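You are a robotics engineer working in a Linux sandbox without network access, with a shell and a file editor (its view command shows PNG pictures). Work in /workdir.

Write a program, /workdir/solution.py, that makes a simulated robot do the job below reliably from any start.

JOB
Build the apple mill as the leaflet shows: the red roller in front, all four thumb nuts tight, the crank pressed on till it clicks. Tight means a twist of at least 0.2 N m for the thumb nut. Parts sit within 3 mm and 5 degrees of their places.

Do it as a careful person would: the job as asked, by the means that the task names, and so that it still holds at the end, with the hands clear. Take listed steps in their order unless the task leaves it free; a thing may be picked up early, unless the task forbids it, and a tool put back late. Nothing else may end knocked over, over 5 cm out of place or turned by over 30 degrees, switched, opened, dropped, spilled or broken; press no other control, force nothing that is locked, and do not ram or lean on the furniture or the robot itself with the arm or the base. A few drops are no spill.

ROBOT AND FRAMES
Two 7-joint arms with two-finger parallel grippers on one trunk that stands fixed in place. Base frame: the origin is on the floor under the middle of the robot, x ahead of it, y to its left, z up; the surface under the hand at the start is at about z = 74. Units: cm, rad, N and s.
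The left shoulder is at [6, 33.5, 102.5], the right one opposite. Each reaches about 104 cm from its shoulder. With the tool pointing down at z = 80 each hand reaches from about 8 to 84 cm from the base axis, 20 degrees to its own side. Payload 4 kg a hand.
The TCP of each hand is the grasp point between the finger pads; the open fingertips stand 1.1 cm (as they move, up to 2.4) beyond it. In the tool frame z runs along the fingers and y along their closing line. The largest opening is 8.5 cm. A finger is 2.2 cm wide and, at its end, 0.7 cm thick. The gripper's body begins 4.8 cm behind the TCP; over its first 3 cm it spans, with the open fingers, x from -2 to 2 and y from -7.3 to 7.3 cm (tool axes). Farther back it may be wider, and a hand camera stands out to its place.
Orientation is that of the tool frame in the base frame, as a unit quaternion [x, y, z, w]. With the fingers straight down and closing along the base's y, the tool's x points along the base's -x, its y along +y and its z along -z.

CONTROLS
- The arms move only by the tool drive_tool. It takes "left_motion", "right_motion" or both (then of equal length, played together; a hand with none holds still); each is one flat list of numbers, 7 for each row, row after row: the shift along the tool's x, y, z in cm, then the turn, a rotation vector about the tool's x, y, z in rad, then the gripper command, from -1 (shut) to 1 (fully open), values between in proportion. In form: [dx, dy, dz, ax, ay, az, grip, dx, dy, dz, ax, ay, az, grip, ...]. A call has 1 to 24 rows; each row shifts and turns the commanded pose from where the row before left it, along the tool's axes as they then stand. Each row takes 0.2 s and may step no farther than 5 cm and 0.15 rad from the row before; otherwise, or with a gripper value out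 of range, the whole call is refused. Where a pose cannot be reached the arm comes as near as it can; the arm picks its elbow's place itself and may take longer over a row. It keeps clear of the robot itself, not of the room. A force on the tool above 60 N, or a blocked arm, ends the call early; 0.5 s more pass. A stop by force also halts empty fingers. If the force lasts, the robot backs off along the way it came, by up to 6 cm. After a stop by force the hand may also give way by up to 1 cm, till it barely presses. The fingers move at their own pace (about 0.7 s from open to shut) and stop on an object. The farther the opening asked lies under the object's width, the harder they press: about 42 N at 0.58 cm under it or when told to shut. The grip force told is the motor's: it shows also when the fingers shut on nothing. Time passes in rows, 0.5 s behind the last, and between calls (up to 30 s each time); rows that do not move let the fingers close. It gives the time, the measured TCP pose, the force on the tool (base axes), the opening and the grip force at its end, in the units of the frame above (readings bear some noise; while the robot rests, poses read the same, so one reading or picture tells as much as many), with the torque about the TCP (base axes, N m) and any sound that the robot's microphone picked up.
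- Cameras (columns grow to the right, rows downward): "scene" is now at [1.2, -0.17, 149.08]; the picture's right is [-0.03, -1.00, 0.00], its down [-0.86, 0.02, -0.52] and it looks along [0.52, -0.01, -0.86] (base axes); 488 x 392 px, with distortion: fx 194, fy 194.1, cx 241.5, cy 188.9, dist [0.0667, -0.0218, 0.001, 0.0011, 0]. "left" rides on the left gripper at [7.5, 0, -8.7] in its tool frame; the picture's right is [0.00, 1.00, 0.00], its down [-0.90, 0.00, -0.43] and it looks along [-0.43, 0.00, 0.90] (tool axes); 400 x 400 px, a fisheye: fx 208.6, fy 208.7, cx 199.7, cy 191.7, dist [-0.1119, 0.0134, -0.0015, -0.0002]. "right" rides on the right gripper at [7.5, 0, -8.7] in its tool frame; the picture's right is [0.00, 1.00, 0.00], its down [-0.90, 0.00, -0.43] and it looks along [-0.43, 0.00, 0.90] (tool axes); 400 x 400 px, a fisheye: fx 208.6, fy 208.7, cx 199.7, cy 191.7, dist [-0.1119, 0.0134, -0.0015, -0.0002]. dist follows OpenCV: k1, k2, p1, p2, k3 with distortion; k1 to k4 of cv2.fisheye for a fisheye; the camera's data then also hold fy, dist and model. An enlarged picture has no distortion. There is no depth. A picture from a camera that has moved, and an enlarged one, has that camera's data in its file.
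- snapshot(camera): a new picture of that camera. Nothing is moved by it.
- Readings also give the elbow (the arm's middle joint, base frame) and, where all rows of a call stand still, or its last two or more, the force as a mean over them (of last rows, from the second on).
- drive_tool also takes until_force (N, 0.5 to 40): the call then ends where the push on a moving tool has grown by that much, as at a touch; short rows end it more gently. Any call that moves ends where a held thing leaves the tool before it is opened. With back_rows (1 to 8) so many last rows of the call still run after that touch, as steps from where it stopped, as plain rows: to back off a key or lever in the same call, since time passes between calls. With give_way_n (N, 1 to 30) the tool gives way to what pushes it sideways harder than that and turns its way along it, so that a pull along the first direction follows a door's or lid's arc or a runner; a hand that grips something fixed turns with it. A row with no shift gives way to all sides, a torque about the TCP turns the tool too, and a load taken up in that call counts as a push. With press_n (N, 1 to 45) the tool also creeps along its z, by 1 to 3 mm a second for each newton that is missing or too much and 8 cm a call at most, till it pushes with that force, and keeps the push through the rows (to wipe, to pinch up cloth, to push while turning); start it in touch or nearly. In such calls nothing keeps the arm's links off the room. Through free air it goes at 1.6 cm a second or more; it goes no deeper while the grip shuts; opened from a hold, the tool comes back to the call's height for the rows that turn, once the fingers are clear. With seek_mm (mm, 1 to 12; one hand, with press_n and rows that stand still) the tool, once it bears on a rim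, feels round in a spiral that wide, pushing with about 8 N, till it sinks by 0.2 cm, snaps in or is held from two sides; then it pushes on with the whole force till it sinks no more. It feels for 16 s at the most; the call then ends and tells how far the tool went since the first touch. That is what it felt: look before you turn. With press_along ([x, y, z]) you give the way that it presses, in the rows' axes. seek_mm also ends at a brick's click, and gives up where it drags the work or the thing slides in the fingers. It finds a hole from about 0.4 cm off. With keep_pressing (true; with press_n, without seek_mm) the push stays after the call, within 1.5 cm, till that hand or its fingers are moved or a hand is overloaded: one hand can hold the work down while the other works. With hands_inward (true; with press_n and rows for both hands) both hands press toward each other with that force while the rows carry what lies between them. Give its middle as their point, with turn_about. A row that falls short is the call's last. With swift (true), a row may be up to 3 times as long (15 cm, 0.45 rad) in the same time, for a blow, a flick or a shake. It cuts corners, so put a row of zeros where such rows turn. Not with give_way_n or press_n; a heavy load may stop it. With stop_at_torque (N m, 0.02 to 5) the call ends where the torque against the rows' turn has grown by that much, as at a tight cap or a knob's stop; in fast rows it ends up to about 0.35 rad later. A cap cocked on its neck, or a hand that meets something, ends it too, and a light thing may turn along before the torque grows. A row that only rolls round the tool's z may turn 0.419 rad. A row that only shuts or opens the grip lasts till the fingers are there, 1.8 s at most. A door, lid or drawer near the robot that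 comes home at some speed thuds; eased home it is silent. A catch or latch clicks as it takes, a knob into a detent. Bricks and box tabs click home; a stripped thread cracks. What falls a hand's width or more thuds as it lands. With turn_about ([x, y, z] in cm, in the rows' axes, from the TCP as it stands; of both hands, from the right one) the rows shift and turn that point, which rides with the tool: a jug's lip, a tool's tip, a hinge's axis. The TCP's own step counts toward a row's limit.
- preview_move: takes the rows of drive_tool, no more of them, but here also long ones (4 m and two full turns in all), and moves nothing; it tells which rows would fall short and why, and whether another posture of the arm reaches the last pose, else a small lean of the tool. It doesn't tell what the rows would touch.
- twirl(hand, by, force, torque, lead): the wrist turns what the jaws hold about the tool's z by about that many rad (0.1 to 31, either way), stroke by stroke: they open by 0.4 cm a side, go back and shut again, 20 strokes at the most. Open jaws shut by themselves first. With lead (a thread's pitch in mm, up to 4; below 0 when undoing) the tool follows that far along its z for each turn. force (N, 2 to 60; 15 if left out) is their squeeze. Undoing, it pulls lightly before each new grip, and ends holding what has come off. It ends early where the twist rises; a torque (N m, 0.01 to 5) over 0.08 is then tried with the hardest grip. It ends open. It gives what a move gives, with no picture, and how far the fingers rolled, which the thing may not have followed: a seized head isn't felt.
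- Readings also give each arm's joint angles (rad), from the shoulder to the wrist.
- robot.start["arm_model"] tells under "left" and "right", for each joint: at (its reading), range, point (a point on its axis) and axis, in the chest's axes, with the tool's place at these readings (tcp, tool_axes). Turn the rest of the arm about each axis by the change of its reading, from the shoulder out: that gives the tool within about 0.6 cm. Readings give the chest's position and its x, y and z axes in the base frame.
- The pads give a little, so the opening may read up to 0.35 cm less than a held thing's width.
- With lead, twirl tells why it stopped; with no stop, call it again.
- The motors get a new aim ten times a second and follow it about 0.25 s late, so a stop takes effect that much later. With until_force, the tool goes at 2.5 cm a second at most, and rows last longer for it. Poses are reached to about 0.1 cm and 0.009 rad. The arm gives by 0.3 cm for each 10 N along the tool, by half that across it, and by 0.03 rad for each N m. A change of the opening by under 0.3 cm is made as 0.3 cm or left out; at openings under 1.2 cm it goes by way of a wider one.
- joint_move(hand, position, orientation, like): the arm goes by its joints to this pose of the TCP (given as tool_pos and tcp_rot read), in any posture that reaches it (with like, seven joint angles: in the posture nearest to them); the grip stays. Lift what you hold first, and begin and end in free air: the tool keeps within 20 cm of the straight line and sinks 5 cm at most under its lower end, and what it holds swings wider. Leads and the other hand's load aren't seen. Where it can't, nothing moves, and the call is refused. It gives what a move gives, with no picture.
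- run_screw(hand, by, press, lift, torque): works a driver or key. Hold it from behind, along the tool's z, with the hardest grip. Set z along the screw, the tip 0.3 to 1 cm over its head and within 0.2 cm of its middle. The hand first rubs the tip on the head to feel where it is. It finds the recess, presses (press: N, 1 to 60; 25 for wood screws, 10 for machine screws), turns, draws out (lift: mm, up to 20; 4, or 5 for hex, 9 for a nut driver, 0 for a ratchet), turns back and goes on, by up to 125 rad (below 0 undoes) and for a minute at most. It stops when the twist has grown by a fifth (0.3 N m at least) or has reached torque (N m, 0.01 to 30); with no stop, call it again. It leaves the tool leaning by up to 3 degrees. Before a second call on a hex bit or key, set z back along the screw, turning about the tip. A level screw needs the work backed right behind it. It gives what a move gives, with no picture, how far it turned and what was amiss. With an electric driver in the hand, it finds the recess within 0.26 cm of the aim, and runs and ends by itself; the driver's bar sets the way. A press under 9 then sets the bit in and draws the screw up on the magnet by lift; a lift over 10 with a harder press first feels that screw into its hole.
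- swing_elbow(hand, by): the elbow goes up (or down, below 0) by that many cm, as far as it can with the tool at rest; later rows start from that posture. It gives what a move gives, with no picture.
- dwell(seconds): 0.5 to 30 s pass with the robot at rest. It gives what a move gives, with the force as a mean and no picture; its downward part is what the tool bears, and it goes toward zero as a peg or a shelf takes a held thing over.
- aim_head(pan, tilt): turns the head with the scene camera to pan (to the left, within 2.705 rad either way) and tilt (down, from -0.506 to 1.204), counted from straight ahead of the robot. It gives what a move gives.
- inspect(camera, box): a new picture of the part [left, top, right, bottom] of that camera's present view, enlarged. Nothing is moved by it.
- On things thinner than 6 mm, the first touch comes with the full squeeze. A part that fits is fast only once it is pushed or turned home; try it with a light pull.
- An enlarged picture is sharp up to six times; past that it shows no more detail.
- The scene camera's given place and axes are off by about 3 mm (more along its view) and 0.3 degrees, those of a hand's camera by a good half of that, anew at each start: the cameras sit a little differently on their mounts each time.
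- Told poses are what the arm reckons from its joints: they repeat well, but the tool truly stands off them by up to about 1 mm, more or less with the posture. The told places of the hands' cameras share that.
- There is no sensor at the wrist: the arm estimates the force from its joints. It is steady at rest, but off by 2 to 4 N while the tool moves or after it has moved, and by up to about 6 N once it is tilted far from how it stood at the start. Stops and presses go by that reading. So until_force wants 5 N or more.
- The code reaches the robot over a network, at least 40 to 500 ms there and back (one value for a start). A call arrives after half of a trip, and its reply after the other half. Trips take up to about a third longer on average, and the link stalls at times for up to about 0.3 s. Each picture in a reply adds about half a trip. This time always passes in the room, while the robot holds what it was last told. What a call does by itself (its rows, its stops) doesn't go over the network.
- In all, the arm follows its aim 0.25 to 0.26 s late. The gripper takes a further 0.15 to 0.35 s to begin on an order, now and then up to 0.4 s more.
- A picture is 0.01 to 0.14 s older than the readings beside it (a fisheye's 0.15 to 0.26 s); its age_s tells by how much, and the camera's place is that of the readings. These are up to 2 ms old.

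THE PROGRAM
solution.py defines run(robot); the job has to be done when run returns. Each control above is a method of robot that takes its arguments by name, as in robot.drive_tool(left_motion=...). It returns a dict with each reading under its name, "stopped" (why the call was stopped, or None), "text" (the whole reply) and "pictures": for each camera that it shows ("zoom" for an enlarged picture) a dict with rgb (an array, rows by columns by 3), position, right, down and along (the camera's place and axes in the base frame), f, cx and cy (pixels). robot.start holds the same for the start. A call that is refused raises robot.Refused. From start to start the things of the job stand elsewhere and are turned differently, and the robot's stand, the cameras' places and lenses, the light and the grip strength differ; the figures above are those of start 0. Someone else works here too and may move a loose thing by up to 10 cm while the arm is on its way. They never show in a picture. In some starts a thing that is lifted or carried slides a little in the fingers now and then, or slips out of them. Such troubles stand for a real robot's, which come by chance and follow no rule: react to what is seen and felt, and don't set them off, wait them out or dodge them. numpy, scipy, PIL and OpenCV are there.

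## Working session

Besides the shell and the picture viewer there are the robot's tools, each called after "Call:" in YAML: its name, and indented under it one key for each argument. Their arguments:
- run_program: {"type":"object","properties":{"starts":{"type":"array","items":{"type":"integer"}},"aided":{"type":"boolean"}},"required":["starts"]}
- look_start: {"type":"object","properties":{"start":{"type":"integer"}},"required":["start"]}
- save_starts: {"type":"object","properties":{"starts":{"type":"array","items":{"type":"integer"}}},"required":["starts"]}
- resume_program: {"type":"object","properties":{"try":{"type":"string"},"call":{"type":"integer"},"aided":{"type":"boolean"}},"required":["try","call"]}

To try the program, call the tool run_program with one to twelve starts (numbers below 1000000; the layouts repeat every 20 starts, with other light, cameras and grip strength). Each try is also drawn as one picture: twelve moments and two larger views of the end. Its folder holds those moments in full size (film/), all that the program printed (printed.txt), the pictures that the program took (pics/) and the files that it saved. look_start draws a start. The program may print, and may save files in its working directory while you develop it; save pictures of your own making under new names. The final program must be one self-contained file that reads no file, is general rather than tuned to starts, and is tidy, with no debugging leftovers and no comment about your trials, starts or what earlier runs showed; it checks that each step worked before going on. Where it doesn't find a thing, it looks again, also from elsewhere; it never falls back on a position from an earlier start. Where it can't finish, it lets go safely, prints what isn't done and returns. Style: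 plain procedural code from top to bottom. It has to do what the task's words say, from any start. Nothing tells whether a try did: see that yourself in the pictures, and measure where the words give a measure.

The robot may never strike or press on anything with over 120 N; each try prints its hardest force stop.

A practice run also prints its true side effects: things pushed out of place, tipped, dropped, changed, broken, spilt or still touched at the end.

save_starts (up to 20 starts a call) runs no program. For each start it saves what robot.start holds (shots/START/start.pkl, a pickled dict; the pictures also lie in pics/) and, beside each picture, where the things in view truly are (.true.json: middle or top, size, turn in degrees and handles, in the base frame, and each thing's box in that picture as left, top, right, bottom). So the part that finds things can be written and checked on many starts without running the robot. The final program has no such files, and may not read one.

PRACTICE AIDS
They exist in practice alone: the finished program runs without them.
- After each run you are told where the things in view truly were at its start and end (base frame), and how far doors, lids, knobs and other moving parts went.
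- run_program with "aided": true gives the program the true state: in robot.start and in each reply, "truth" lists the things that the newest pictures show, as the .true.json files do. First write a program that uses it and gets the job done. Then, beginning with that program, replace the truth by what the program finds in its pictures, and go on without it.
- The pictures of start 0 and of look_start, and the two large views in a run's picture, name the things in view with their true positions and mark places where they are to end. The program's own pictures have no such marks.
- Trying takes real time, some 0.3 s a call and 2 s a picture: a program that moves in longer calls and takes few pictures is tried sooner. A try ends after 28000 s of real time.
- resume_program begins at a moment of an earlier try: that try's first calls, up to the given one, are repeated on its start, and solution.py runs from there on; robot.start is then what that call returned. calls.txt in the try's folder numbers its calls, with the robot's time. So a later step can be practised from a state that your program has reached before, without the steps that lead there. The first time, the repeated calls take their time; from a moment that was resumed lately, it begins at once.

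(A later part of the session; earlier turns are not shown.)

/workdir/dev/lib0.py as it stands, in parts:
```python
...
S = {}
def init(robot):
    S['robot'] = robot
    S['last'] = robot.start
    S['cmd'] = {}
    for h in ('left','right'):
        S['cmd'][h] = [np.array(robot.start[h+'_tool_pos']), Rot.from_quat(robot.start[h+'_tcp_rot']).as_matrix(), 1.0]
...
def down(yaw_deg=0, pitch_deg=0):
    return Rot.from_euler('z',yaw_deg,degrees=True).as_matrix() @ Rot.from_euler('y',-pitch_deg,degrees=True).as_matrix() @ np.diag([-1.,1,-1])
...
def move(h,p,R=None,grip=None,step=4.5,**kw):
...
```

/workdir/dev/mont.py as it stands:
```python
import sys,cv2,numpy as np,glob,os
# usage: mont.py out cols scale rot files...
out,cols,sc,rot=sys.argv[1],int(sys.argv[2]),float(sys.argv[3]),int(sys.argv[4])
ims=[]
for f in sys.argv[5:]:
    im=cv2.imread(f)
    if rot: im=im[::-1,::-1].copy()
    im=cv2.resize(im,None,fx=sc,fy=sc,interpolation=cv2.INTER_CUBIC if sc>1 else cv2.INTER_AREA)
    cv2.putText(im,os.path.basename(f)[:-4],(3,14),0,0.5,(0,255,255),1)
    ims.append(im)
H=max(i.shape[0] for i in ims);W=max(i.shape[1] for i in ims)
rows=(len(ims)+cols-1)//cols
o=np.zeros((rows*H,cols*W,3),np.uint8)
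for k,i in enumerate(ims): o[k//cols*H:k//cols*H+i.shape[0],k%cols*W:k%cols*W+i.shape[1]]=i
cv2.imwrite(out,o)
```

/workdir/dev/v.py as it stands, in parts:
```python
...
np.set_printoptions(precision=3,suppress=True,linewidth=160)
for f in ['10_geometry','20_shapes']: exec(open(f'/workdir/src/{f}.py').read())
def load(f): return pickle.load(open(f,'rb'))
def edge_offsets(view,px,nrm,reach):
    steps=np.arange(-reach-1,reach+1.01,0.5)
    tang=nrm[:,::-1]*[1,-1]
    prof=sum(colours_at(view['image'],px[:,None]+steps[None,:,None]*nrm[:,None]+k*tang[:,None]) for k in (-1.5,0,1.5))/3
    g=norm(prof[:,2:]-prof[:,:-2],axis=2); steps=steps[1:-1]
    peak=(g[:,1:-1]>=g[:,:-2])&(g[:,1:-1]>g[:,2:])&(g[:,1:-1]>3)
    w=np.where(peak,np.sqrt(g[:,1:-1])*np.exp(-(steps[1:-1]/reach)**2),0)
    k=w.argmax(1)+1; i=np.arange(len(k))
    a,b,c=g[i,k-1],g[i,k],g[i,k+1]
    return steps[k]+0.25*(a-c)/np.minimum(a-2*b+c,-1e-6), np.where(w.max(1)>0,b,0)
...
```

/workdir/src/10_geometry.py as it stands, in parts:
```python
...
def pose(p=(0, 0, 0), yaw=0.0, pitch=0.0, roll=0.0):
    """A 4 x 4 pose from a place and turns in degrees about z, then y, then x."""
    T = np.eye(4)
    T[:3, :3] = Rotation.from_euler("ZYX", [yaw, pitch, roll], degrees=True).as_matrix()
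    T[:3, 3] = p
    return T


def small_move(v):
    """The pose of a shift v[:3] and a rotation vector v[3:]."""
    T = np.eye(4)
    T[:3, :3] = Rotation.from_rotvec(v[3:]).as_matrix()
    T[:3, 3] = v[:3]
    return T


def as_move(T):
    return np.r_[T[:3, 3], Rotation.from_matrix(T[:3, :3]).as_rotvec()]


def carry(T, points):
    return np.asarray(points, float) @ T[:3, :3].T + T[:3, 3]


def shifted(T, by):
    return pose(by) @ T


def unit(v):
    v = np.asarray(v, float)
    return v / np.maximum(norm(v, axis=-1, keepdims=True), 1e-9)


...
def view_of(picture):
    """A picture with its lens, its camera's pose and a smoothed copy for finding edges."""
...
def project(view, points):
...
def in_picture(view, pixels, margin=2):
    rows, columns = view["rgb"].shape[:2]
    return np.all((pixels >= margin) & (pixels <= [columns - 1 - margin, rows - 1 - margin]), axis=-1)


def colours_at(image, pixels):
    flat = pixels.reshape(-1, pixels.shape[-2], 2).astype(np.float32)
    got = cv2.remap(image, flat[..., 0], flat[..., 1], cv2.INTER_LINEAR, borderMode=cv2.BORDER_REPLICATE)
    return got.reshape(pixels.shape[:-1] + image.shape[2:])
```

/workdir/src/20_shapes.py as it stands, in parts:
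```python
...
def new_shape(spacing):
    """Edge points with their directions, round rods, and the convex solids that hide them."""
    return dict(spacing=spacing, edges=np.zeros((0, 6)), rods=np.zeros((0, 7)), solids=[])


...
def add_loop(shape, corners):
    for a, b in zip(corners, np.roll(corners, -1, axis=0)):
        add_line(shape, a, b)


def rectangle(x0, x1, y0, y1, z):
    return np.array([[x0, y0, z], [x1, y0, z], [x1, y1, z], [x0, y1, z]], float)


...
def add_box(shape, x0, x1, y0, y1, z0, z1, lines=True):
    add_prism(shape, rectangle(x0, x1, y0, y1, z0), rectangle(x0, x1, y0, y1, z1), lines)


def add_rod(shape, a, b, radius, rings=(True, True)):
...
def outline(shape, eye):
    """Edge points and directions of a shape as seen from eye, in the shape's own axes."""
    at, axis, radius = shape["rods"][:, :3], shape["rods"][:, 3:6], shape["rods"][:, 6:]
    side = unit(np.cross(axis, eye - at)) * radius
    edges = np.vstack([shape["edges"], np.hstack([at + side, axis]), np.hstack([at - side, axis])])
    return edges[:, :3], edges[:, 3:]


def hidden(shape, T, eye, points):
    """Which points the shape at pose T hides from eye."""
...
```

```bash
cd /workdir; head -c 3500 runs/005_start0/printed.txt
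```

```text
move right [ 42 -25 105] -> [41.97, -25.0, 105.07] [1.7, -2.6, 0.8] []
move left [ 42  12 118] -> [41.94, 12.02, 118.05] [1.8, -0.1, 0.3] []
{'stopped': None, 'text': 'left hand would fall short: row 2, 3 (row 2: joint 6, 7 at its end (1 is at the shoulder); short by 0.2 cm and 0.541 rad; no clear posture reaches the last pose from here)', 'left hand would fall short': 'row 2, 3 (row 2: joint 6, 7 at its end (1 is at the shoulder); short by 0.2 cm and 0.541 rad; no clear posture reaches the last pose from here)', 'pictures': {}}
{'stopped': None, 'text': 'every row is in reach', 'every row is in reach': '', 'pictures': {}}
move left [ 42  12 118] -> [42.01, 12.01, 118.01] [2.1, 0.6, -2.0] []
move left [ 42   5 116] -> [42.1, 5.03, 115.92] [2.9, -0.7, -3.1] []
move right [ 42 -25 105] -> [42.0, -25.03, 104.99] [2.5, -1.2, -0.4] []
1 14.4 8.53
0.3 16.3 5.52
-0.3 18.3 3.04
-0.7 20.2 1.33
-1 21.8 0.0
move left [ 42  12 118] -> [42.02, 11.99, 118.03] [1.8, 0.8, -1.1] []
move left [ 42  12 118] -> [41.9, 11.98, 117.98] [0.7, 1.8, 2.1] []
move right [ 35 -45 110] -> [34.93, -44.92, 110.08] [1.1, 0.1, 1.9] []
move left [ 43.6    3.   100.39] -> [43.5, 3.01, 100.31] [3.1, 0.7, 0.5] []
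move left [50.6   3.   97.15] -> [50.55, 2.93, 97.26] [1.9, -0.4, 0.2] []
move left [ 45.18  -0.82 100.39] -> [45.25, -0.73, 100.24] [1.6, 0.5, -1.2] []
move left [ 49.    -2.4  100.39] -> [48.95, -2.44, 100.35] [-1.0, 1.5, -0.7] []
move left [49.    4.41 99.14] -> [49.0, 4.41, 99.22] [3.6, 0.5, -2.1] []
move left [ 50.5    1.5  101.05] -> [50.57, 1.55, 100.97] [2.4, -0.4, -0.4] []
move left [ 49.46   3.   101.16] -> [49.44, 2.97, 101.2] [2.2, -1.6, 0.3] []
move left [ 50.5    4.5  101.05] -> [50.47, 4.47, 101.07] [1.7, -0.6, -0.4] []
move left [ 49.     8.4  100.39] -> [49.07, 8.45, 100.4] [0.7, 1.3, -0.7] []
move left [49.   12.98 98.37] -> [48.97, 12.92, 98.39] [3.1, 1.2, -0.9] []
move left [ 45  10 110] -> [45.05, 9.95, 110.0] [1.6, 0.8, 2.2] []
move left [ 45  10 110] -> [45.04, 10.08, 110.01] [0.8, -0.9, -2.2] []
move left [ 35  45 110] -> [34.87, 45.06, 110.07] [-0.4, 0.2, 0.7] []
move right [ 43.6    3.   100.39] -> [43.53, 3.02, 100.2] [0.9, -0.3, -0.6] []
move right [50.6   3.   97.15] -> [50.58, 2.98, 97.14] [0.9, -1.5, 0.0] []
move right [ 45.18   6.82 100.39] -> [45.21, 6.82, 100.35] [2.1, 0.0, 0.8] []
move right [ 49.     8.4  100.39] -> [48.99, 8.45, 100.38] [2.0, 1.6, -0.4] []
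move right [49.    1.59 99.14] -> [49.02, 1.58, 99.14] [1.1, 0.4, -1.5] []
move right [ 50.5    4.5  101.05] -> [50.49, 4.48, 101.0] [2.1, -1.1, 0.2] []
move right [ 49.46   3.   101.16] -> [49.44, 3.03, 101.12] [1.0, 1.4, -0.3] []
move right [ 50.5    1.5  101.05] -> [50.51, 1.49, 101.14] [2.0, -0.7, 0.4] []
move right [ 49.    -2.4  100.39] -> [49.04, -2.39, 100.35] [2.4, 0.1, -2.1] []
move right [49.   -6.98 98.37] -> [48.94, -6.91, 98.44] [1.5, -0.9, -1.7] []
move right [ 45 -10 110] -> [45.03, -10.13, 109.95] [0.9, -0.5, 0.5] []
move right [ 45 -10 110] -> [45.0, -9.99, 109.91] [1.4, 0.5, -0.5] []
move right [47. -3. 95.] -> [47.03, -3.1, 94.94] [2.0, -0.8, -0.3] []
   err [ 0.03 -0.1  -0.06] [ 0.0014 -0.0042  0.0057]
move right [47. -3. 95.] -> [47.05, -2.97, 95.08] [1.7, -0.9, -0.4] []
   err [0.05 0.03 0.08] [ 0.     -0.0028  0.0057]
move right [47. -3. 95.] -> [47.04, -3.02, 95.0] [1.7, -1.0, 0.0] []
   err [ 0.04 -0.02  0.  ] [-0.      0.0057 -0.0028]
move right [47. -3. 95.] -> [46.94, -3.0, 94.99] [2.3, -0.6, 0.6] []
   err [-0.06  0.   -0.01] [ 0.     -0.0028 -0.0
```

```bash
cd /workdir; d=runs/005_start0; python3 dev/mont.py pics/a.png 4 1 1 $d/{wide0,g_side,wide1,g_front,g_1.0,g_0.3,g_-0.3,g_-1.0,own_1.0,own_0.3,own_-0.3,own_-0.7}.png
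```

```text
(no output)
```

View /workdir/pics/a.png

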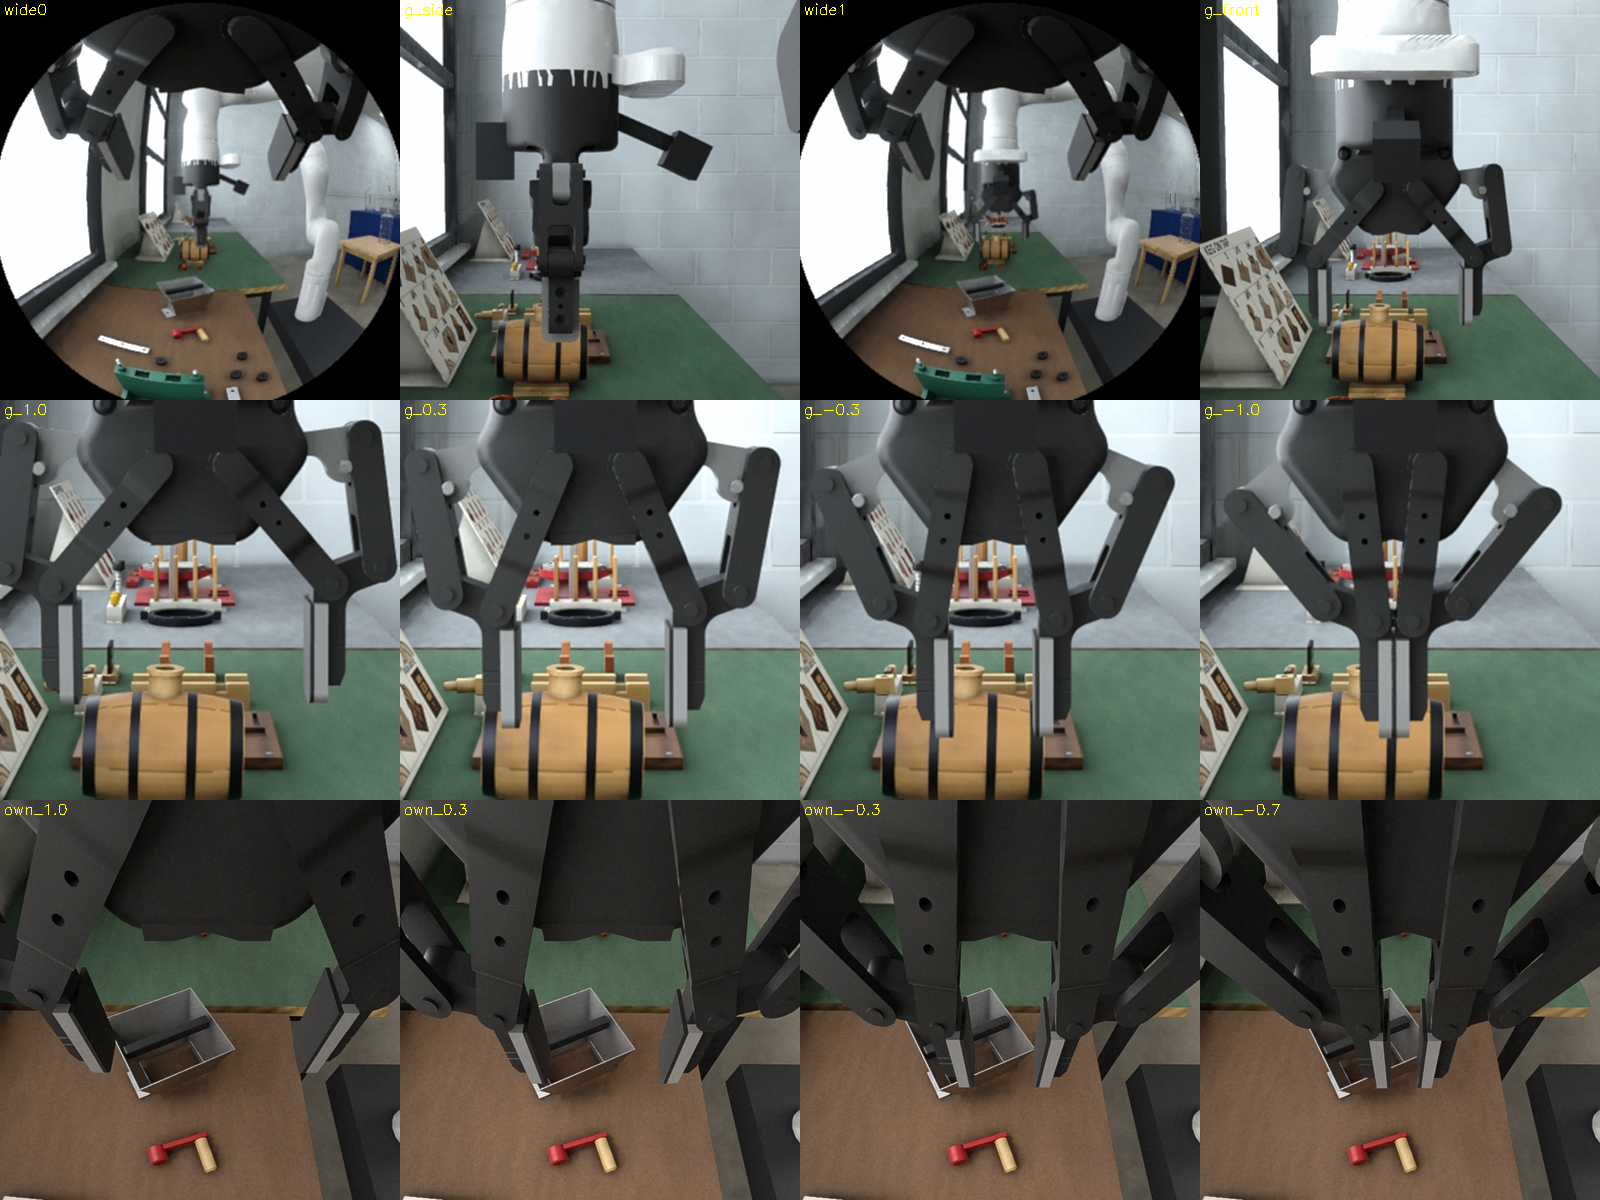

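```bash
cd /workdir/dev; cat > t1.py <<'EOF'
from v import *
d='/workdir/runs/005_start0/'
def hitp(n,u,v,y):
    p=load(d+n+'.pkl'); u=399-u%400; v=399-v%400
    dr=p['along']+(u-p['cx'])/p['f']*p['right']+(v-p['cy'])/p['f']*p['down']
    P=p['position']+dr*(y-p['position'][1])/dr[1]
    return (P-[42,-25,105])[[0,2]].round(2).tolist()
print('side',[(n,hitp('g_side',u,v,y)) for n,u,v,y in [('tipL',544,340,-20.7),('tipR',578,340,-20.7),('boxL',476,179,-24),('boxTop',476,122,-24),('boxR',514,179,-24),('camlow',694,181,-23.7),('camout',712,146,-23.7),('camin',661,166,-23.7),('camtop',677,131,-23.7),('body',502,140,-25),('body2',619,140,-25),('bodylow',510,150,-25),('kin',685,55,-23),('kin2',680,92,-23),('link',529,200,-22),('link2',593,200,-22)]])
print('front',[(n,hitp('g_front',u,v,y)) for n,u,v,y in [('kinL',1311,60,-19),('kinR',1479,60,-19),('camL',1374,180,-17),('camR',1420,180,-17)]])
for n,pts in {'g_1.0':[(305,700),(328,702),(345,686),(345,610),(396,570),(378,425),(305,597),(347,585)],'g_0.3':[(666,725),(687,727),(704,710),(704,632),(757,595),(779,460),(666,620)],'g_-0.3':[(1033,735),(1053,737),(1070,720),(1072,640),(1122,603),(1173,480),(1033,632)],'g_-1.0':[(1394,737),(1410,737),(1427,720),(1429,640),(1478,610),(1561,503),(1394,635)]}.items():
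    print(n,[hitp(n,u,v,-24) for u,v in pts])
EOF
python3 t1.py
cat > ../src/30_fit.py <<'EOF'
# ---------------------------------------------------------------- fitting shapes to pictures

def seen_edges(shape, T, view, blockers):
    """The unhidden edge points of a shape: own places, pixels and normals in the picture."""
    eye = view["T"][:3, 3]
    own, along = outline(shape, carry(inv(T), eye))
    points = carry(T, own)
    pixels = project(view, points)
    keep = np.flatnonzero(in_picture(view, pixels, 3))
    for other, at in [(shape, T)] + list(blockers) + view.get("blockers", []):
        keep = keep[~hidden(other, at, eye, points[keep])]
    tangent = unit(project(view, points[keep] + 0.01 * along[keep] @ T[:3, :3].T) - pixels[keep])
    return own[keep], pixels[keep], tangent[:, ::-1] * [1, -1]


def edge_profile(view, pixels, normals, reach):
    """Steps along each normal, and how fast the colour changes at each of them."""
    steps = np.arange(-reach - 1, reach + 1.01, 0.5)
    across = pixels[:, None] + steps[None, :, None] * normals[:, None]
    tangent = (normals[:, ::-1] * [1, -1])[:, None]
    colours = sum(colours_at(view["image"], across + k * tangent) for k in (-2, -1, 0, 1, 2)) / 5
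    return steps[1:-1], norm(colours[:, 2:] - colours[:, :-2], axis=2)


def edge_offsets(view, pixels, normals, reach):
    """How far along its normal each point's best edge lies, and a weight for it."""
    steps, slope = edge_profile(view, pixels, normals, reach)
    mid = slope[:, 1:-1]
    peak = (mid >= slope[:, :-2]) & (mid > slope[:, 2:]) & (mid > 2.0)
    worth = np.where(peak, np.sqrt(mid) * np.exp(-(steps[1:-1] / reach) ** 2), 0)
    k, i = worth.argmax(axis=1) + 1, np.arange(len(pixels))
    a, b, c = slope[i, k - 1], slope[i, k], slope[i, k + 1]
    found = worth.max(axis=1) > 0
    offset = steps[k] + 0.25 * (a - c) / np.minimum(a - 2 * b + c, -1e-6)
    return np.where(found, offset, reach), np.where(found, b ** 2 / (b ** 2 + 36), 0)


def fit(shape, T, views, slack, blockers=(), reaches=(8, 5, 3, 2, 2), expected=None):
    """Pulls a shape's edges onto those in the pictures.

    slack holds the spread allowed about the expected pose, along and about the shape's own axes.
    Gives the pose, the share of its edges that are confirmed, and how many edge points were seen."""
    expected = T if expected is None else expected
    prior = 4.0 / np.maximum(slack, 1e-5) ** 2
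    for reach in reaches:
        rates, offsets, weights = [], [], []
        for view in views:
            own, pixels, normals = seen_edges(shape, T, view, blockers)
            if len(own):
                offset, weight = edge_offsets(view, pixels, normals, reach)
                nudged = [project(view, carry(T @ small_move(1e-4 * e), own)) for e in np.eye(6)]
                rates.append(np.column_stack([((p - pixels) * normals).sum(axis=1) / 1e-4 for p in nudged]))
                offsets.append(offset)
                weights.append(weight)
        if sum(map(len, offsets)) < 8:
            return T, 0.0, 0
        rate, offset, weight = np.vstack(rates), np.concatenate(offsets), np.concatenate(weights)
        strayed, step = as_move(inv(expected) @ T), np.zeros(6)
        for width in reach * np.array([1, 0.7, 0.5, 0.4, 0.35, 0.35]):
            w = weight / (1 + ((offset - rate @ step) / width) ** 2) ** 2
            step = np.linalg.solve(rate.T @ (rate * w[:, None]) + np.diag(prior), rate.T @ (w * offset) - prior * strayed)
        T = T @ small_move(step)
    return T, float(np.mean(weight * (np.abs(offset - rate @ step) < 1.2))), len(offset)


def align(shape, T, view, turns, reach, blockers=()):
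    """A coarse search over turns about the vertical and shifts of the picture; gives the best pose and score."""
    grid = np.arange(-reach, reach + 0.1, 1.5)
    shifts = np.stack(np.meshgrid(grid, grid), axis=-1).reshape(-1, 2)
    best = (T, 0.0)
    for turn in turns:
        turned = pose(T[:3, 3], turn) @ pose(-T[:3, 3]) @ T
        own, pixels, normals = seen_edges(shape, turned, view, blockers)
        if len(own) < 8:
            continue
        every = slice(None, None, len(own) // 250 + 1)
        steps, slope = edge_profile(view, pixels[every], normals[every], 1.5 * reach + 1)
        worth = cv2.GaussianBlur(slope ** 2 / (slope ** 2 + 36), (7, 1), 1.5)
        index = np.rint((normals[every] @ shifts.T - steps[0]) * 2).astype(int)
        scores = np.take_along_axis(worth, index, axis=1).mean(axis=0)
        if scores.max() > best[1]:
            middle = carry(turned, own).mean(axis=0)
            depth = (middle - view["T"][:3, 3]) @ view["T"][:3, 2]
            best = (shifted(turned, view["T"][:3, :2] @ shifts[scores.argmax()] * depth / view["f"]), scores.max())
    return best
EOF
cat > ../src/25_parts.py <<'EOF'
def frame_shape():
    s = new_shape(0.25)
    add_box(s, -9, 9, -10, 10, 0, 0.8, lines=False)
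    add_loop(s, rectangle(-8.95, 8.95, -9.95, 9.95, 0.75))
    add_box(s, 6.7, 7.7, -5.1, 5.1, 0.8, 3.8)
    for side in (-1, 1):
        add_box(s, -7.53, 7.53, *sorted([side * 5.1, side * 7.7]), 0.8, 11.0)
        for end in (-1, 1):
            add_loop(s, rectangle(end * 1.35, end * 3.85, side * 5.55, side * 7.25, 11.0))
            add_rod(s, (end * 6.2, side * 6.4, 11.0), (end * 6.2, side * 6.4, 12.25), 0.79)
            add_rod(s, (end * 6.2, side * 6.4, 12.25), (end * 6.2, side * 6.4, 14.05), 0.3, (False, False))
    return s
EOF
sed -i "s/for f in \['10_geometry','20_shapes'\]/for f in ['10_geometry','20_shapes','25_parts','30_fit']/; s/^def edge_offsets/def edge_offsets_old/" v.py
cat > t2.py <<'EOF'
from v import *
from scipy.optimize import least_squares
import time
d='/workdir/runs/005_start0/'
F=frame_shape()
for h in ('left','right'):
    obs=[]
    for i in range(10):
        v=view_of(load(d+f'cal_{h}{i}.pkl')); t=time.time()
        T,sc=align(F,pose((49,3,74)),v,[0],12)
        T,q,n=fit(F,T,[v],[1,1,1,.05,.05,.05])
        tool=pose(v['tool'][0]); tool[:3,:3]=v['tool'][1]
        obs.append((v['T'],T,tool))
        print(h,i,as_move(T)*[1,1,1,57.3,57.3,57.3],round(sc,2),round(q,2),n,round(time.time()-t,2),as_move(inv(tool)@v['T']))
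    def res(x):
        out=[]
        for C,T,_ in obs:
            e=as_move(inv(pose((49,3,84))@small_move(x[6:]))@C@small_move(x[:6])@inv(C)@T@pose((0,0,10)))
            out.append(e*[1,1,1,20,20,20])
        return np.concatenate(out)
    s=least_squares(res,np.zeros(12)); print(s.x[:3],s.x[3:6]*57.3,s.x[6:9],s.x[9:]*57.3); print((res(s.x).reshape(-1,6)*[1,1,1,2.86,2.86,2.86]))
EOF
python3 t2.py
```

```text
side [('tipL', [0.98, -1.14]), ('tipR', [-1.05, -1.14]), ('boxL', [5.38, 8.4]), ('boxTop', [5.35, 12.0]), ('boxR', [2.96, 8.4]), ('camlow', [-8.44, 8.29]), ('camout', [-9.53, 10.49]), ('camin', [-6.34, 9.23]), ('camtop', [-7.31, 11.42]), ('body', [3.8, 10.92]), ('body2', [-3.8, 10.93]), ('bodylow', [3.28, 10.27]), ('kin', [-7.6, 15.99]), ('kin2', [-7.33, 13.75]), ('link', [1.91, 7.15]), ('link2', [-1.97, 7.15])]
front [('kinL', [4.67, 14.89]), ('kinR', [-4.47, 14.89]), ('camL', [1.19, 8.39]), ('camR', [-1.21, 8.39])]
g_1.0 [[-4.04, -0.89], [-4.88, -0.97], [-5.5, -0.37], [-5.47, 2.44], [-7.3, 3.91], [-6.58, 9.17], [-4.0, 2.92], [-5.53, 3.36]]
g_0.3 [[-2.61, -1.83], [-3.38, -1.9], [-4.0, -1.27], [-3.98, 1.63], [-5.9, 3.0], [-6.63, 7.91], [-2.59, 2.07]]
g_-0.3 [[-1.4, -2.2], [-2.14, -2.27], [-2.76, -1.64], [-2.81, 1.34], [-4.62, 2.7], [-6.42, 7.19], [-1.38, 1.63]]
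g_-1.0 [[0.04, -2.28], [-0.55, -2.28], [-1.18, -1.64], [-1.24, 1.33], [-3.02, 2.44], [-6.0, 6.35], [0.04, 1.51]]
left 0 [48.853  2.953 73.96  -0.07  -0.018 -0.007] 0.81 0.85 1125 0.04 [ 7.512  0.065 -8.695 -0.345 -0.35   1.541]
left 1 [48.875  2.975 73.968 -0.097  0.126  0.019] 0.78 0.74 1028 0.04 [ 7.506  0.06  -8.6   -0.353 -0.349  1.541]
left 2 [48.816  2.872 73.937 -0.078  0.23  -0.005] 0.75 0.77 1098 0.04 [ 7.501  0.096 -8.726 -0.346 -0.348  1.544]
left 3 [48.839  2.795 73.933 -0.23   0.423  0.056] 0.76 0.78 990 0.04 [ 7.481  0.079 -8.702 -0.348 -0.349  1.544]
left 4 [48.842  2.776 73.974 -0.303  0.501  0.018] 0.75 0.78 1032 0.04 [ 7.469  0.001 -8.619 -0.35  -0.346  1.543]
left 5 [48.948  2.809 73.95  -0.236  0.364 -0.061] 0.81 0.82 887 0.04 [ 7.505  0.105 -8.751 -0.349 -0.347  1.545]
left 6 [49.015  2.873 73.916 -0.091  0.234 -0.055] 0.76 0.78 1034 0.03 [ 7.497  0.082 -8.671 -0.35  -0.349  1.544]
left 7 [48.999  2.97  73.911 -0.039  0.309 -0.075] 0.81 0.85 878 0.04 [ 7.541  0.081 -8.574 -0.351 -0.352  1.544]
left 8 [48.926  2.999 73.918 -0.048  0.285 -0.097] 0.79 0.82 988 0.04 [ 7.455  0.081 -8.661 -0.348 -0.351  1.546]
left 9 [48.951  2.978 73.913  0.04   0.164 -0.026] 0.8 0.82 939 0.04 [ 7.534 -0.003 -8.64  -0.348 -0.349  1.538]
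[-0.01   0.09  -0.006] [-0.014 -0.051 -0.021] [-0.044 -0.072 -0.024] [-0.116  0.257 -0.02 ]
[[-0.022  0.003  0.032 -0.01  -0.289  0.011]
 [ 0.036  0.033  0.009 -0.035 -0.145  0.055]
 [-0.016 -0.007  0.009  0.009 -0.077  0.012]
 [-0.008 -0.008  0.005 -0.1    0.11   0.072]
 [ 0.007 -0.004  0.013 -0.173  0.19   0.055]
 [ 0.015  0.011  0.005 -0.071  0.078 -0.034]
 [ 0.007 -0.004 -0.035  0.079 -0.01  -0.023]
 [ 0.008  0.009 -0.033  0.106  0.1   -0.047]
 [-0.015 -0.005 -0.01   0.054  0.083 -0.079]
 [-0.012 -0.026  0.005  0.142 -0.041 -0.022]]
right 0 [49.051  2.667 73.933 -0.027 -0.101 -0.151] 0.74 0.84 1125 0.04 [ 7.453 -0.127 -8.634 -0.35  -0.348  1.542]
right 1 [49.082  2.624 73.925 -0.163  0.126 -0.139] 0.67 0.75 1029 0.03 [ 7.434 -0.129 -8.679 -0.348 -0.351  1.542]
right 2 [48.819  2.691 73.93  -0.007  0.184 -0.125] 0.71 0.8 1098 0.03 [ 7.423 -0.119 -8.679 -0.347 -0.35   1.54 ]
right 3 [48.687  2.97  73.965  0.146  0.238 -0.197] 0.71 0.8 988 0.03 [ 7.401 -0.155 -8.692 -0.348 -0.349  1.54 ]
right 4 [48.637  2.962 73.916  0.166  0.394 -0.169] 0.68 0.75 1031 0.04 [ 7.439 -0.13  -8.682 -0.35  -0.351  1.541]
right 5 [48.694  3.155 73.879  0.144  0.388 -0.272] 0.74 0.85 881 0.04 [ 7.433 -0.121 -8.714 -0.35  -0.35   1.544]
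right 6 [48.993  3.335 73.95   0.251  0.034 -0.113] 0.73 0.78 1034 0.04 [ 7.465 -0.116 -8.772 -0.348 -0.347  1.539]
right 7 [49.186  3.222 73.88  -0.022  0.228 -0.091] 0.69 0.81 877 0.04 [ 7.407 -0.147 -8.659 -0.35  -0.349  1.539]
right 8 [49.297  3.043 73.953 -0.026  0.191 -0.124] 0.71 0.8 990 0.04 [ 7.47  -0.174 -8.72  -0.352 -0.348  1.541]
right 9 [49.347  3.001 73.966 -0.081  0.118 -0.172] 0.78 0.85 939 0.04 [ 7.587 -0.219 -8.678 -0.351 -0.348  1.543]
[ 0.21  -0.06  -0.003] [-0.015  0.21  -0.302] [ 0.03  -0.027 -0.085] [0.033 0.154 0.194]
[[-0.046  0.017 -0.004 -0.001 -0.267  0.018]
 [ 0.02  -0.02   0.009 -0.016 -0.045 -0.012]
 [ 0.011 -0.021 -0.006 -0.008 -0.022  0.045]
 [ 0.016  0.02   0.028  0.1    0.026 -0.027]
 [-0.018  0.013 -0.001  0.117  0.059 -0.042]
 [-0.009 -0.031 -0.048  0.014  0.156 -0.118]
 [ 0.019  0.003  0.029  0.065 -0.103  0.029]
 [ 0.009 -0.006 -0.046 -0.129  0.17   0.062]
 [-0.018  0.025  0.018 -0.045  0.096  0.045]
 [ 0.016  0.001  0.02  -0.097 -0.072  0.001]]
```

```bash
cd /workdir; cat dev/lib0.py > solution.py; cat >> solution.py <<'EOF'
def raw(h,rows,**k):
    r=S['robot'].drive_tool(**{h+'_motion':[float(v) for row in rows for v in row]},**k); S['last']=r; return r
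def run(robot):
    init(robot)
    h='right'
    move(h,[47,-3,95],down(-90))
    def show(tag):
        p,R=pose(h); print(tag,S['last']['t'],np.round(R0.T@(p-p0),2),np.round(Rot.from_matrix(R0.T@R).as_rotvec(),3),S['last'][h+'_ft_force'])
    p0,R0=np.array([47,-3,95.]),down(-90)
    Z=[0,0,0,0,0,0,1]
    show('arrive')
    for i in range(3): raw(h,[Z]); show('zero')
    S['last']=robot.dwell(seconds=2); show('dwell')
    for ax in (0,1,2):
        for d in (.02,.02,.02,.02,.02,-.02,-.02,-.02,-.02,-.02):
            row=list(Z);row[ax]=d; raw(h,[row,Z]); show('ax%d %+.2f'%(ax,d))
    for d in (.003,.003,.003,.003,-.003,-.003,-.003,-.003):
        row=list(Z);row[5]=d; raw(h,[row,Z]); show('rz %+.3f'%(d))
    for d in (1,1,1,-1,-1,-1):
        row=list(Z);row[2]=d; raw(h,[row,Z]); show('z %+.3f'%(d))
    for ax in (0,1):
      for d in (3,-3,3,-3):
        row=list(Z);row[ax]=d; raw(h,[row,Z]); show('ax%d %+.3f'%(ax,d))
        raw(h,[Z]); show('   zero')
    move(h,[35,-35,90],down(-90),grip=-1)
    move(h,[25,-35,78],down(-90),grip=-1)
    p0,R0=pose(h)
    r=raw(h,[[0,0,.25,0,0,0,-1]]*10,until_force=6); print(r['text'],r['stopped']); show('touch')
    raw(h,[[0,0,0,0,0,0,-1]]*2); show('zero')
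    r=raw(h,[[0,0,0,0,0,0,-1]]*4,press_n=10); show('press'); print(r['text'][:300],r['stopped'])
    raw(h,[[0,0,0,0,0,0,-1]]*2); show('zero')
    raw(h,[[0,0,-2,0,0,0,-1],[0,0,0,0,0,0,-1]]); show('up 2')
EOF
```

```text
(no output)
```

Call:
run_program:
  starts: [0]

```text
start 0: the program ran to its end; ended at 83 s after 72 calls; force stops 0; side effects: none; picture: runs/006_start0/film.png
truly, at the start (base frame, cm): pulp pan middle [42.9, 48.1, 76.5], turned 82.0 degrees; bearing block middle [29.3, 6.8, 75.3], turned 75.0 degrees; bearing block middle [57.8, 21.9, 75.3], turned 111.0 degrees; bearing block middle [33.9, 18.7, 75.3], turned 157.0 degrees; bearing block middle [46.3, -10.2, 75.3], turned -137.0 degrees; drive roller middle [44.1, 24.1, 77.1], turned 180.0 degrees; idle roller middle [51.9, 25.5, 77.1], turned 0.0 degrees; clamp bar middle [35.1, 0.6, 75.0], turned -177.0 degrees; clamp bar middle [62.5, -20.5, 75.0], turned 86.0 degrees; apple hopper middle [47.2, -44.7, 78.8], turned -152.0 degrees; thumb nut middle [34.2, -11.1, 74.8], turned -112.0 degrees; thumb nut middle [31.8, -17.9, 74.8], turned -103.0 degrees; thumb nut middle [51.3, -16.1, 74.8], turned -105.0 degrees; thumb nut middle [28.5, -8.7, 74.8], turned -78.0 degrees; mill crank middle [44.7, -27.7, 75.1], turned -161.0 degrees; mill leaflet middle [73.5, 26.4, 87.3], turned -82.0 degrees
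truly, at the end (base frame, cm): pulp pan middle [42.9, 48.1, 76.5], turned 82.0 degrees; bearing block middle [29.3, 6.8, 75.3], turned 75.0 degrees; bearing block middle [57.8, 21.9, 75.3], turned 111.0 degrees; bearing block middle [33.9, 18.7, 75.3], turned 157.0 degrees; bearing block middle [46.3, -10.2, 75.3], turned -137.0 degrees; drive roller middle [44.1, 24.1, 77.1], turned 180.0 degrees; idle roller middle [51.9, 25.5, 77.1], turned 0.0 degrees; clamp bar middle [35.1, 0.6, 75.0], turned -177.0 degrees; clamp bar middle [62.5, -20.5, 75.0], turned 86.0 degrees; apple hopper middle [47.2, -44.7, 78.8], turned -152.0 degrees; thumb nut middle [34.2, -11.1, 74.8], turned -112.0 degrees; thumb nut middle [31.8, -17.9, 74.8], turned -103.0 degrees; thumb nut middle [51.3, -16.1, 74.8], turned -105.0 degrees; thumb nut middle [28.5, -8.7, 74.8], turned -78.0 degrees; mill crank middle [44.7, -27.7, 75.1], turned -161.0 degrees; mill leaflet middle [73.5, 26.4, 87.3], turned -82.0 degrees
0.   ] [0.7, -1.7, 0.1]
ax0 +3.000 59.2 [ 3.03 -0.01  0.  ] [-0.001  0.001  0.   ] [2.7, 0.4, 0.0]
   zero 60.1 [ 3.   -0.01 -0.03] [-0.001  0.001  0.   ] [2.7, 0.5, 0.1]
ax0 -3.000 61.1 [-0.07  0.04 -0.03] [-0.     0.003  0.   ] [3.3, 0.2, -0.2]
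   zero 62.0 [-0.04  0.03 -0.01] [-0.001  0.001  0.   ] [3.4, 0.1, -0.1]
ax1 +3.000 63.0 [-0.04  3.05 -0.04] [-0.001  0.001  0.   ] [2.4, -0.7, -1.4]
   zero 63.9 [-0.03  3.04 -0.06] [-0.001  0.001  0.   ] [2.4, -0.7, -1.4]
ax1 -3.000 65.0 [-0.06 -0.   -0.08] [-0.001  0.001  0.   ] [1.3, 0.2, -0.7]
   zero 65.8 [-0.08 -0.01 -0.02] [-0.001  0.001  0.   ] [1.5, 0.1, -0.5]
ax1 +3.000 66.9 [-0.09  3.04 -0.04] [-0.001  0.001  0.   ] [1.4, -1.4, 0.1]
   zero 67.7 [-0.08  3.02 -0.05] [-0.001  0.001  0.   ] [1.3, -1.4, 0.1]
ax1 -3.000 68.8 [-0.03  0.01 -0.04] [-0.001  0.001  0.   ] [2.5, 0.0, 1.9]
   zero 69.6 [-0.04  0.03 -0.02] [-0.001  0.001  0.   ] [2.4, -0.1, 1.8]
move right [ 35 -35  90] -> [34.99, -35.03, 90.06] [2.1, 0.6, -0.4] []
move right [ 25 -35  78] -> [27.86, -35.01, 81.54] [1.7, 0.6, -1.3] []
t: 76.8
left_tool_pos: [40.66, 21.43, 111.02]
left_tcp_rot: [0.0, 1.0, 0.0, 0.0]
left_ft_force: [-0.7, -1.9, 1.8]
left_ft_torque: [0.27, -0.15, -0.09]
left_finger_gap: 8.53
left_grip_force: 0.0
left_joint angles: [-0.059, 0.147, -0.447, 1.508, 0.063, 1.499, 2.754]
left_elbow: [11.81, 33.92, 144.09]
right_tool_pos: [27.99, -34.98, 79.08]
right_tcp_rot: [0.708, 0.706, -0.003, -0.002]
right_ft_force: [1.8, -0.8, 0.3]
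right_ft_torque: [0.21, 0.12, -0.27]
right_finger_gap: 0.0
right_grip_force: 31.0
right_joint angles: [-0.949, 1.082, -1.492, 2.529, 1.326, 1.134, 0.066]
right_elbow: [26.5, -63.6, 122.78]
right joints allow a turn about the tool's z of: [3.142, -2.967]
chest position: [0.01, 0.0, 102.47]
chest axes: [[1.0, 0.0, 0.0], [0.0, 1.0, 0.0], [0.0, 0.0, 1.0]]
head pan, tilt: [-0.026, 1.026] None
touch 76.8 [0.03 0.13 2.46] [0.006 0.    0.003] [1.8, -0.8, 0.3]
zero 78.6 [0.05 0.08 2.48] [0.004 0.001 0.003] [2.0, -1.2, -0.2]
press 79.7 [0.04 0.17 2.93] [0.004 0.001 0.003] [1.5, -0.8, -0.5]
t: 79.7
left_tool_pos: [40.66, 21.43, 111.01]
left_tcp_rot: [0.0, 1.0, 0.0, 0.0]
left_ft_force: [-0.8, -1.9, 1.8]
left_mean force: [-0.78, -1.93, 1.77]
left_ft_torque: [0.26, -0.15, -0.1]
left_finger_gap: 8.53
left_grip_force: 0.1
left_joint angles: [-0.059, 0.147, -0.447, 1.508, 0.063, 1.499, 2.754 None
zero 80.7 [0.03 0.18 2.92] [0.004 0.001 0.003] [2.1, -0.9, -0.4]
up 2 82.5 [0.   0.14 0.99] [0.004 0.001 0.001] [2.3, -2.8, -1.4]
```

```bash
cd /workdir; head -n 60 runs/006_start0/printed.txt
```

```text
move right [47 -3 95] -> [47.05, -2.99, 95.04] [2.0, 0.3, 0.0] []
arrive 3.0 [ 0.01  0.05 -0.04] [-0.001  0.004  0.003] [2.0, 0.3, 0.0]
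zero 3.8 [-0.    0.01 -0.05] [-0.004  0.004  0.   ] [1.8, -0.2, -0.4]
zero 4.7 [-0.    0.01 -0.04] [-0.004  0.004  0.   ] [1.7, -0.1, -0.3]
zero 5.5 [-0.    0.01 -0.04] [-0.004  0.004  0.   ] [1.7, -0.2, -0.4]
dwell 8.2 [-0.    0.01 -0.04] [-0.004  0.004  0.   ] [1.8, -0.2, -0.4]
ax0 +0.02 9.2 [-0.    0.01 -0.04] [-0.004  0.004  0.   ] [1.9, -0.1, -0.4]
ax0 +0.02 10.2 [-0.    0.01 -0.04] [-0.004  0.004  0.   ] [1.8, -0.1, -0.3]
ax0 +0.02 11.3 [ 0.07  0.01 -0.04] [-0.004  0.004  0.   ] [1.3, 0.1, 0.3]
ax0 +0.02 12.3 [ 0.07  0.01 -0.05] [-0.004  0.004  0.   ] [1.4, 0.2, 0.3]
ax0 +0.02 13.4 [ 0.07  0.01 -0.04] [-0.004  0.004  0.   ] [1.3, 0.2, 0.3]
ax0 -0.02 14.5 [ 0.07  0.01 -0.04] [-0.004  0.004  0.   ] [1.4, 0.3, 0.3]
ax0 -0.02 15.6 [ 0.06  0.02 -0.04] [-0.004  0.004  0.   ] [1.4, 0.1, 0.2]
ax0 -0.02 16.6 [ 0.06  0.02 -0.04] [-0.004  0.004  0.   ] [1.3, 0.2, 0.2]
ax0 -0.02 17.6 [-0.04  0.01 -0.03] [-0.004  0.004  0.   ] [1.5, 0.4, -0.1]
ax0 -0.02 18.7 [-0.03  0.01 -0.02] [-0.004  0.004  0.   ] [1.6, 0.4, 0.0]
ax1 +0.02 19.7 [-0.04  0.01 -0.02] [-0.004  0.004  0.   ] [1.6, 0.4, 0.1]
ax1 +0.02 20.8 [-0.04  0.01 -0.02] [-0.004  0.004  0.   ] [1.5, 0.4, 0.0]
ax1 +0.02 21.8 [-0.03  0.1  -0.04] [-0.004  0.004  0.   ] [1.6, 0.3, 0.6]
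ax1 +0.02 22.9 [-0.03  0.1  -0.05] [-0.004  0.004  0.   ] [1.7, 0.1, 0.5]
ax1 +0.02 23.9 [-0.03  0.1  -0.05] [-0.004  0.004  0.   ] [1.9, 0.2, 0.6]
ax1 -0.02 24.9 [-0.03  0.1  -0.05] [-0.004  0.004  0.   ] [1.7, 0.2, 0.6]
ax1 -0.02 26.0 [-0.03  0.1  -0.05] [-0.004  0.004  0.   ] [1.8, 0.2, 0.6]
ax1 -0.02 27.1 [-0.03  0.1  -0.05] [-0.004  0.004  0.   ] [1.7, 0.3, 0.6]
ax1 -0.02 28.1 [-0.03 -0.01 -0.04] [-0.004  0.004  0.   ] [2.1, 0.1, 0.6]
ax1 -0.02 29.1 [-0.04 -0.01 -0.04] [-0.004  0.004  0.   ] [2.1, 0.0, 0.5]
ax2 +0.02 30.2 [-0.04 -0.01 -0.04] [-0.004  0.004  0.   ] [2.0, 0.0, 0.6]
ax2 +0.02 31.2 [-0.04 -0.01 -0.04] [-0.004  0.004  0.   ] [2.1, 0.1, 0.6]
ax2 +0.02 32.3 [-0.04 -0.    0.07] [-0.004  0.004  0.   ] [1.6, 0.2, 1.1]
ax2 +0.02 33.4 [-0.04 -0.    0.06] [-0.004  0.004  0.   ] [1.7, 0.3, 1.1]
ax2 +0.02 34.4 [-0.04 -0.    0.06] [-0.004  0.004  0.   ] [1.6, 0.2, 1.1]
ax2 -0.02 35.5 [-0.04 -0.    0.06] [-0.004  0.004  0.   ] [1.6, 0.2, 1.2]
ax2 -0.02 36.5 [-0.04 -0.    0.06] [-0.004  0.004  0.   ] [1.7, 0.1, 1.3]
ax2 -0.02 37.6 [-0.04 -0.    0.06] [-0.004  0.004  0.   ] [1.6, 0.2, 1.0]
ax2 -0.02 38.6 [-0.01  0.01 -0.05] [-0.004  0.004  0.   ] [2.0, -0.8, 1.2]
ax2 -0.02 39.7 [-0.01 -0.   -0.04] [-0.004  0.004  0.   ] [2.1, -1.0, 1.2]
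rz +0.003 40.7 [-0.01 -0.   -0.04] [-0.004  0.004  0.   ] [2.1, -0.9, 1.1]
rz +0.003 41.8 [-0.01 -0.   -0.04] [-0.003  0.003  0.008] [2.7, -1.2, 0.8]
rz +0.003 42.8 [-0.01 -0.   -0.04] [-0.003  0.003  0.008] [2.7, -1.3, 0.7]
rz +0.003 43.9 [-0.01  0.01 -0.04] [-0.003  0.003  0.008] [2.6, -1.3, 0.7]
rz -0.003 44.9 [-0.01 -0.   -0.04] [-0.003  0.003  0.008] [2.7, -1.2, 0.6]
rz -0.003 46.0 [-0.01 -0.   -0.04] [-0.003  0.003  0.008] [2.8, -1.2, 0.6]
rz -0.003 47.0 [-0.01  0.01 -0.04] [-0.003  0.003  0.008] [2.8, -1.2, 0.6]
rz -0.003 48.1 [-0.01 -0.   -0.04] [-0.004  0.004  0.   ] [2.6, -0.8, 0.8]
z +1.000 49.1 [-0.06  0.01  0.94] [-0.001  0.001  0.   ] [2.2, -1.8, -0.5]
z +1.000 50.2 [-0.04  0.02  1.98] [-0.001  0.001  0.   ] [1.7, -2.0, 1.2]
z +1.000 51.2 [-0.    0.04  2.95] [-0.001  0.001  0.   ] [1.1, -0.9, 0.9]
z -1.000 52.3 [-0.05  0.03  1.93] [-0.001  0.001  0.   ] [-0.1, -2.0, 1.2]
z -1.000 53.4 [-0.05 -0.    0.98] [-0.001  0.001  0.   ] [1.0, -1.0, 1.0]
z -1.000 54.4 [-0.05 -0.   -0.07] [-0.001  0.001  0.   ] [1.2, 0.3, -0.5]
ax0 +3.000 55.4 [3.04 0.   0.03] [-0.001  0.001  0.   ] [2.2, -0.4, -1.3]
   zero 56.3 [3.   0.01 0.  ] [-0.001  0.001  0.   ] [1.9, -0.6, -1.2]
ax0 -3.000 57.4 [ 0.   -0.02 -0.07] [-0.     0.003  0.   ] [0.6, -1.6, 0.4]
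   zero 58.2 [-0.02 -0.03  0.02] [-0.001  0.001  0.   ] [0.7, -1.7, 0.1]
ax0 +3.000 59.2 [ 3.03 -0.01  0.  ] [-0.001  0.001  0.   ] [2.7, 0.4, 0.0]
   zero 60.1 [ 3.   -0.01 -0.03] [-0.001  0.001  0.   ] [2.7, 0.5, 0.1]
ax0 -3.000 61.1 [-0.07  0.04 -0.03] [-0.     0.003  0.   ] [3.3, 0.2, -0.2]
   zero 62.0 [-0.04  0.03 -0.01] [-0.001  0.001  0.   ] [3.4, 0.1, -0.1]
ax1 +3.000 63.0 [-0.04  3.05 -0.04] [-0.001  0.001  0.   ] [2.4, -0.7, -1.4]
   zero 63.9 [-0.03  3.04 -0.06] [-0.001  0.001  0.   ] [2.4, -0.7, -1.4]
```

```bash
cd /workdir; cat dev/lib0.py > solution.py; cat >> solution.py <<'EOF'
def run(robot):
    init(robot)
    move('left',[25,62,112],down(90))
    move('right',[25,-62,112],down(-90))
    print(S['last']['left_elbow'],S['last']['right_elbow'],S['last']['left_joint angles'],S['last']['right_joint angles'])
    robot.aim_head(pan=0,tilt=1.0)
    pic=robot.snapshot(camera='scene')['pictures']['scene']; out=[pic]
    for x0,x1 in ((15,50),(48,90)):
        for y0,y1 in ((-70,-22),(-24,24),(22,70)):
            uv=project(pic,[(x,y,z) for x in (x0,x1) for y in (y0,y1) for z in (74,78)])
            lo,hi=uv.min(0),uv.max(0)
            out.append(robot.inspect(camera='scene',box=[int(lo[0]),int(lo[1]),int(hi[0])+1,int(hi[1])+1])['pictures']['zoom'])
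    pickle.dump(out,open('survey.pkl','wb'))
EOF
```

```text
(no output)
```

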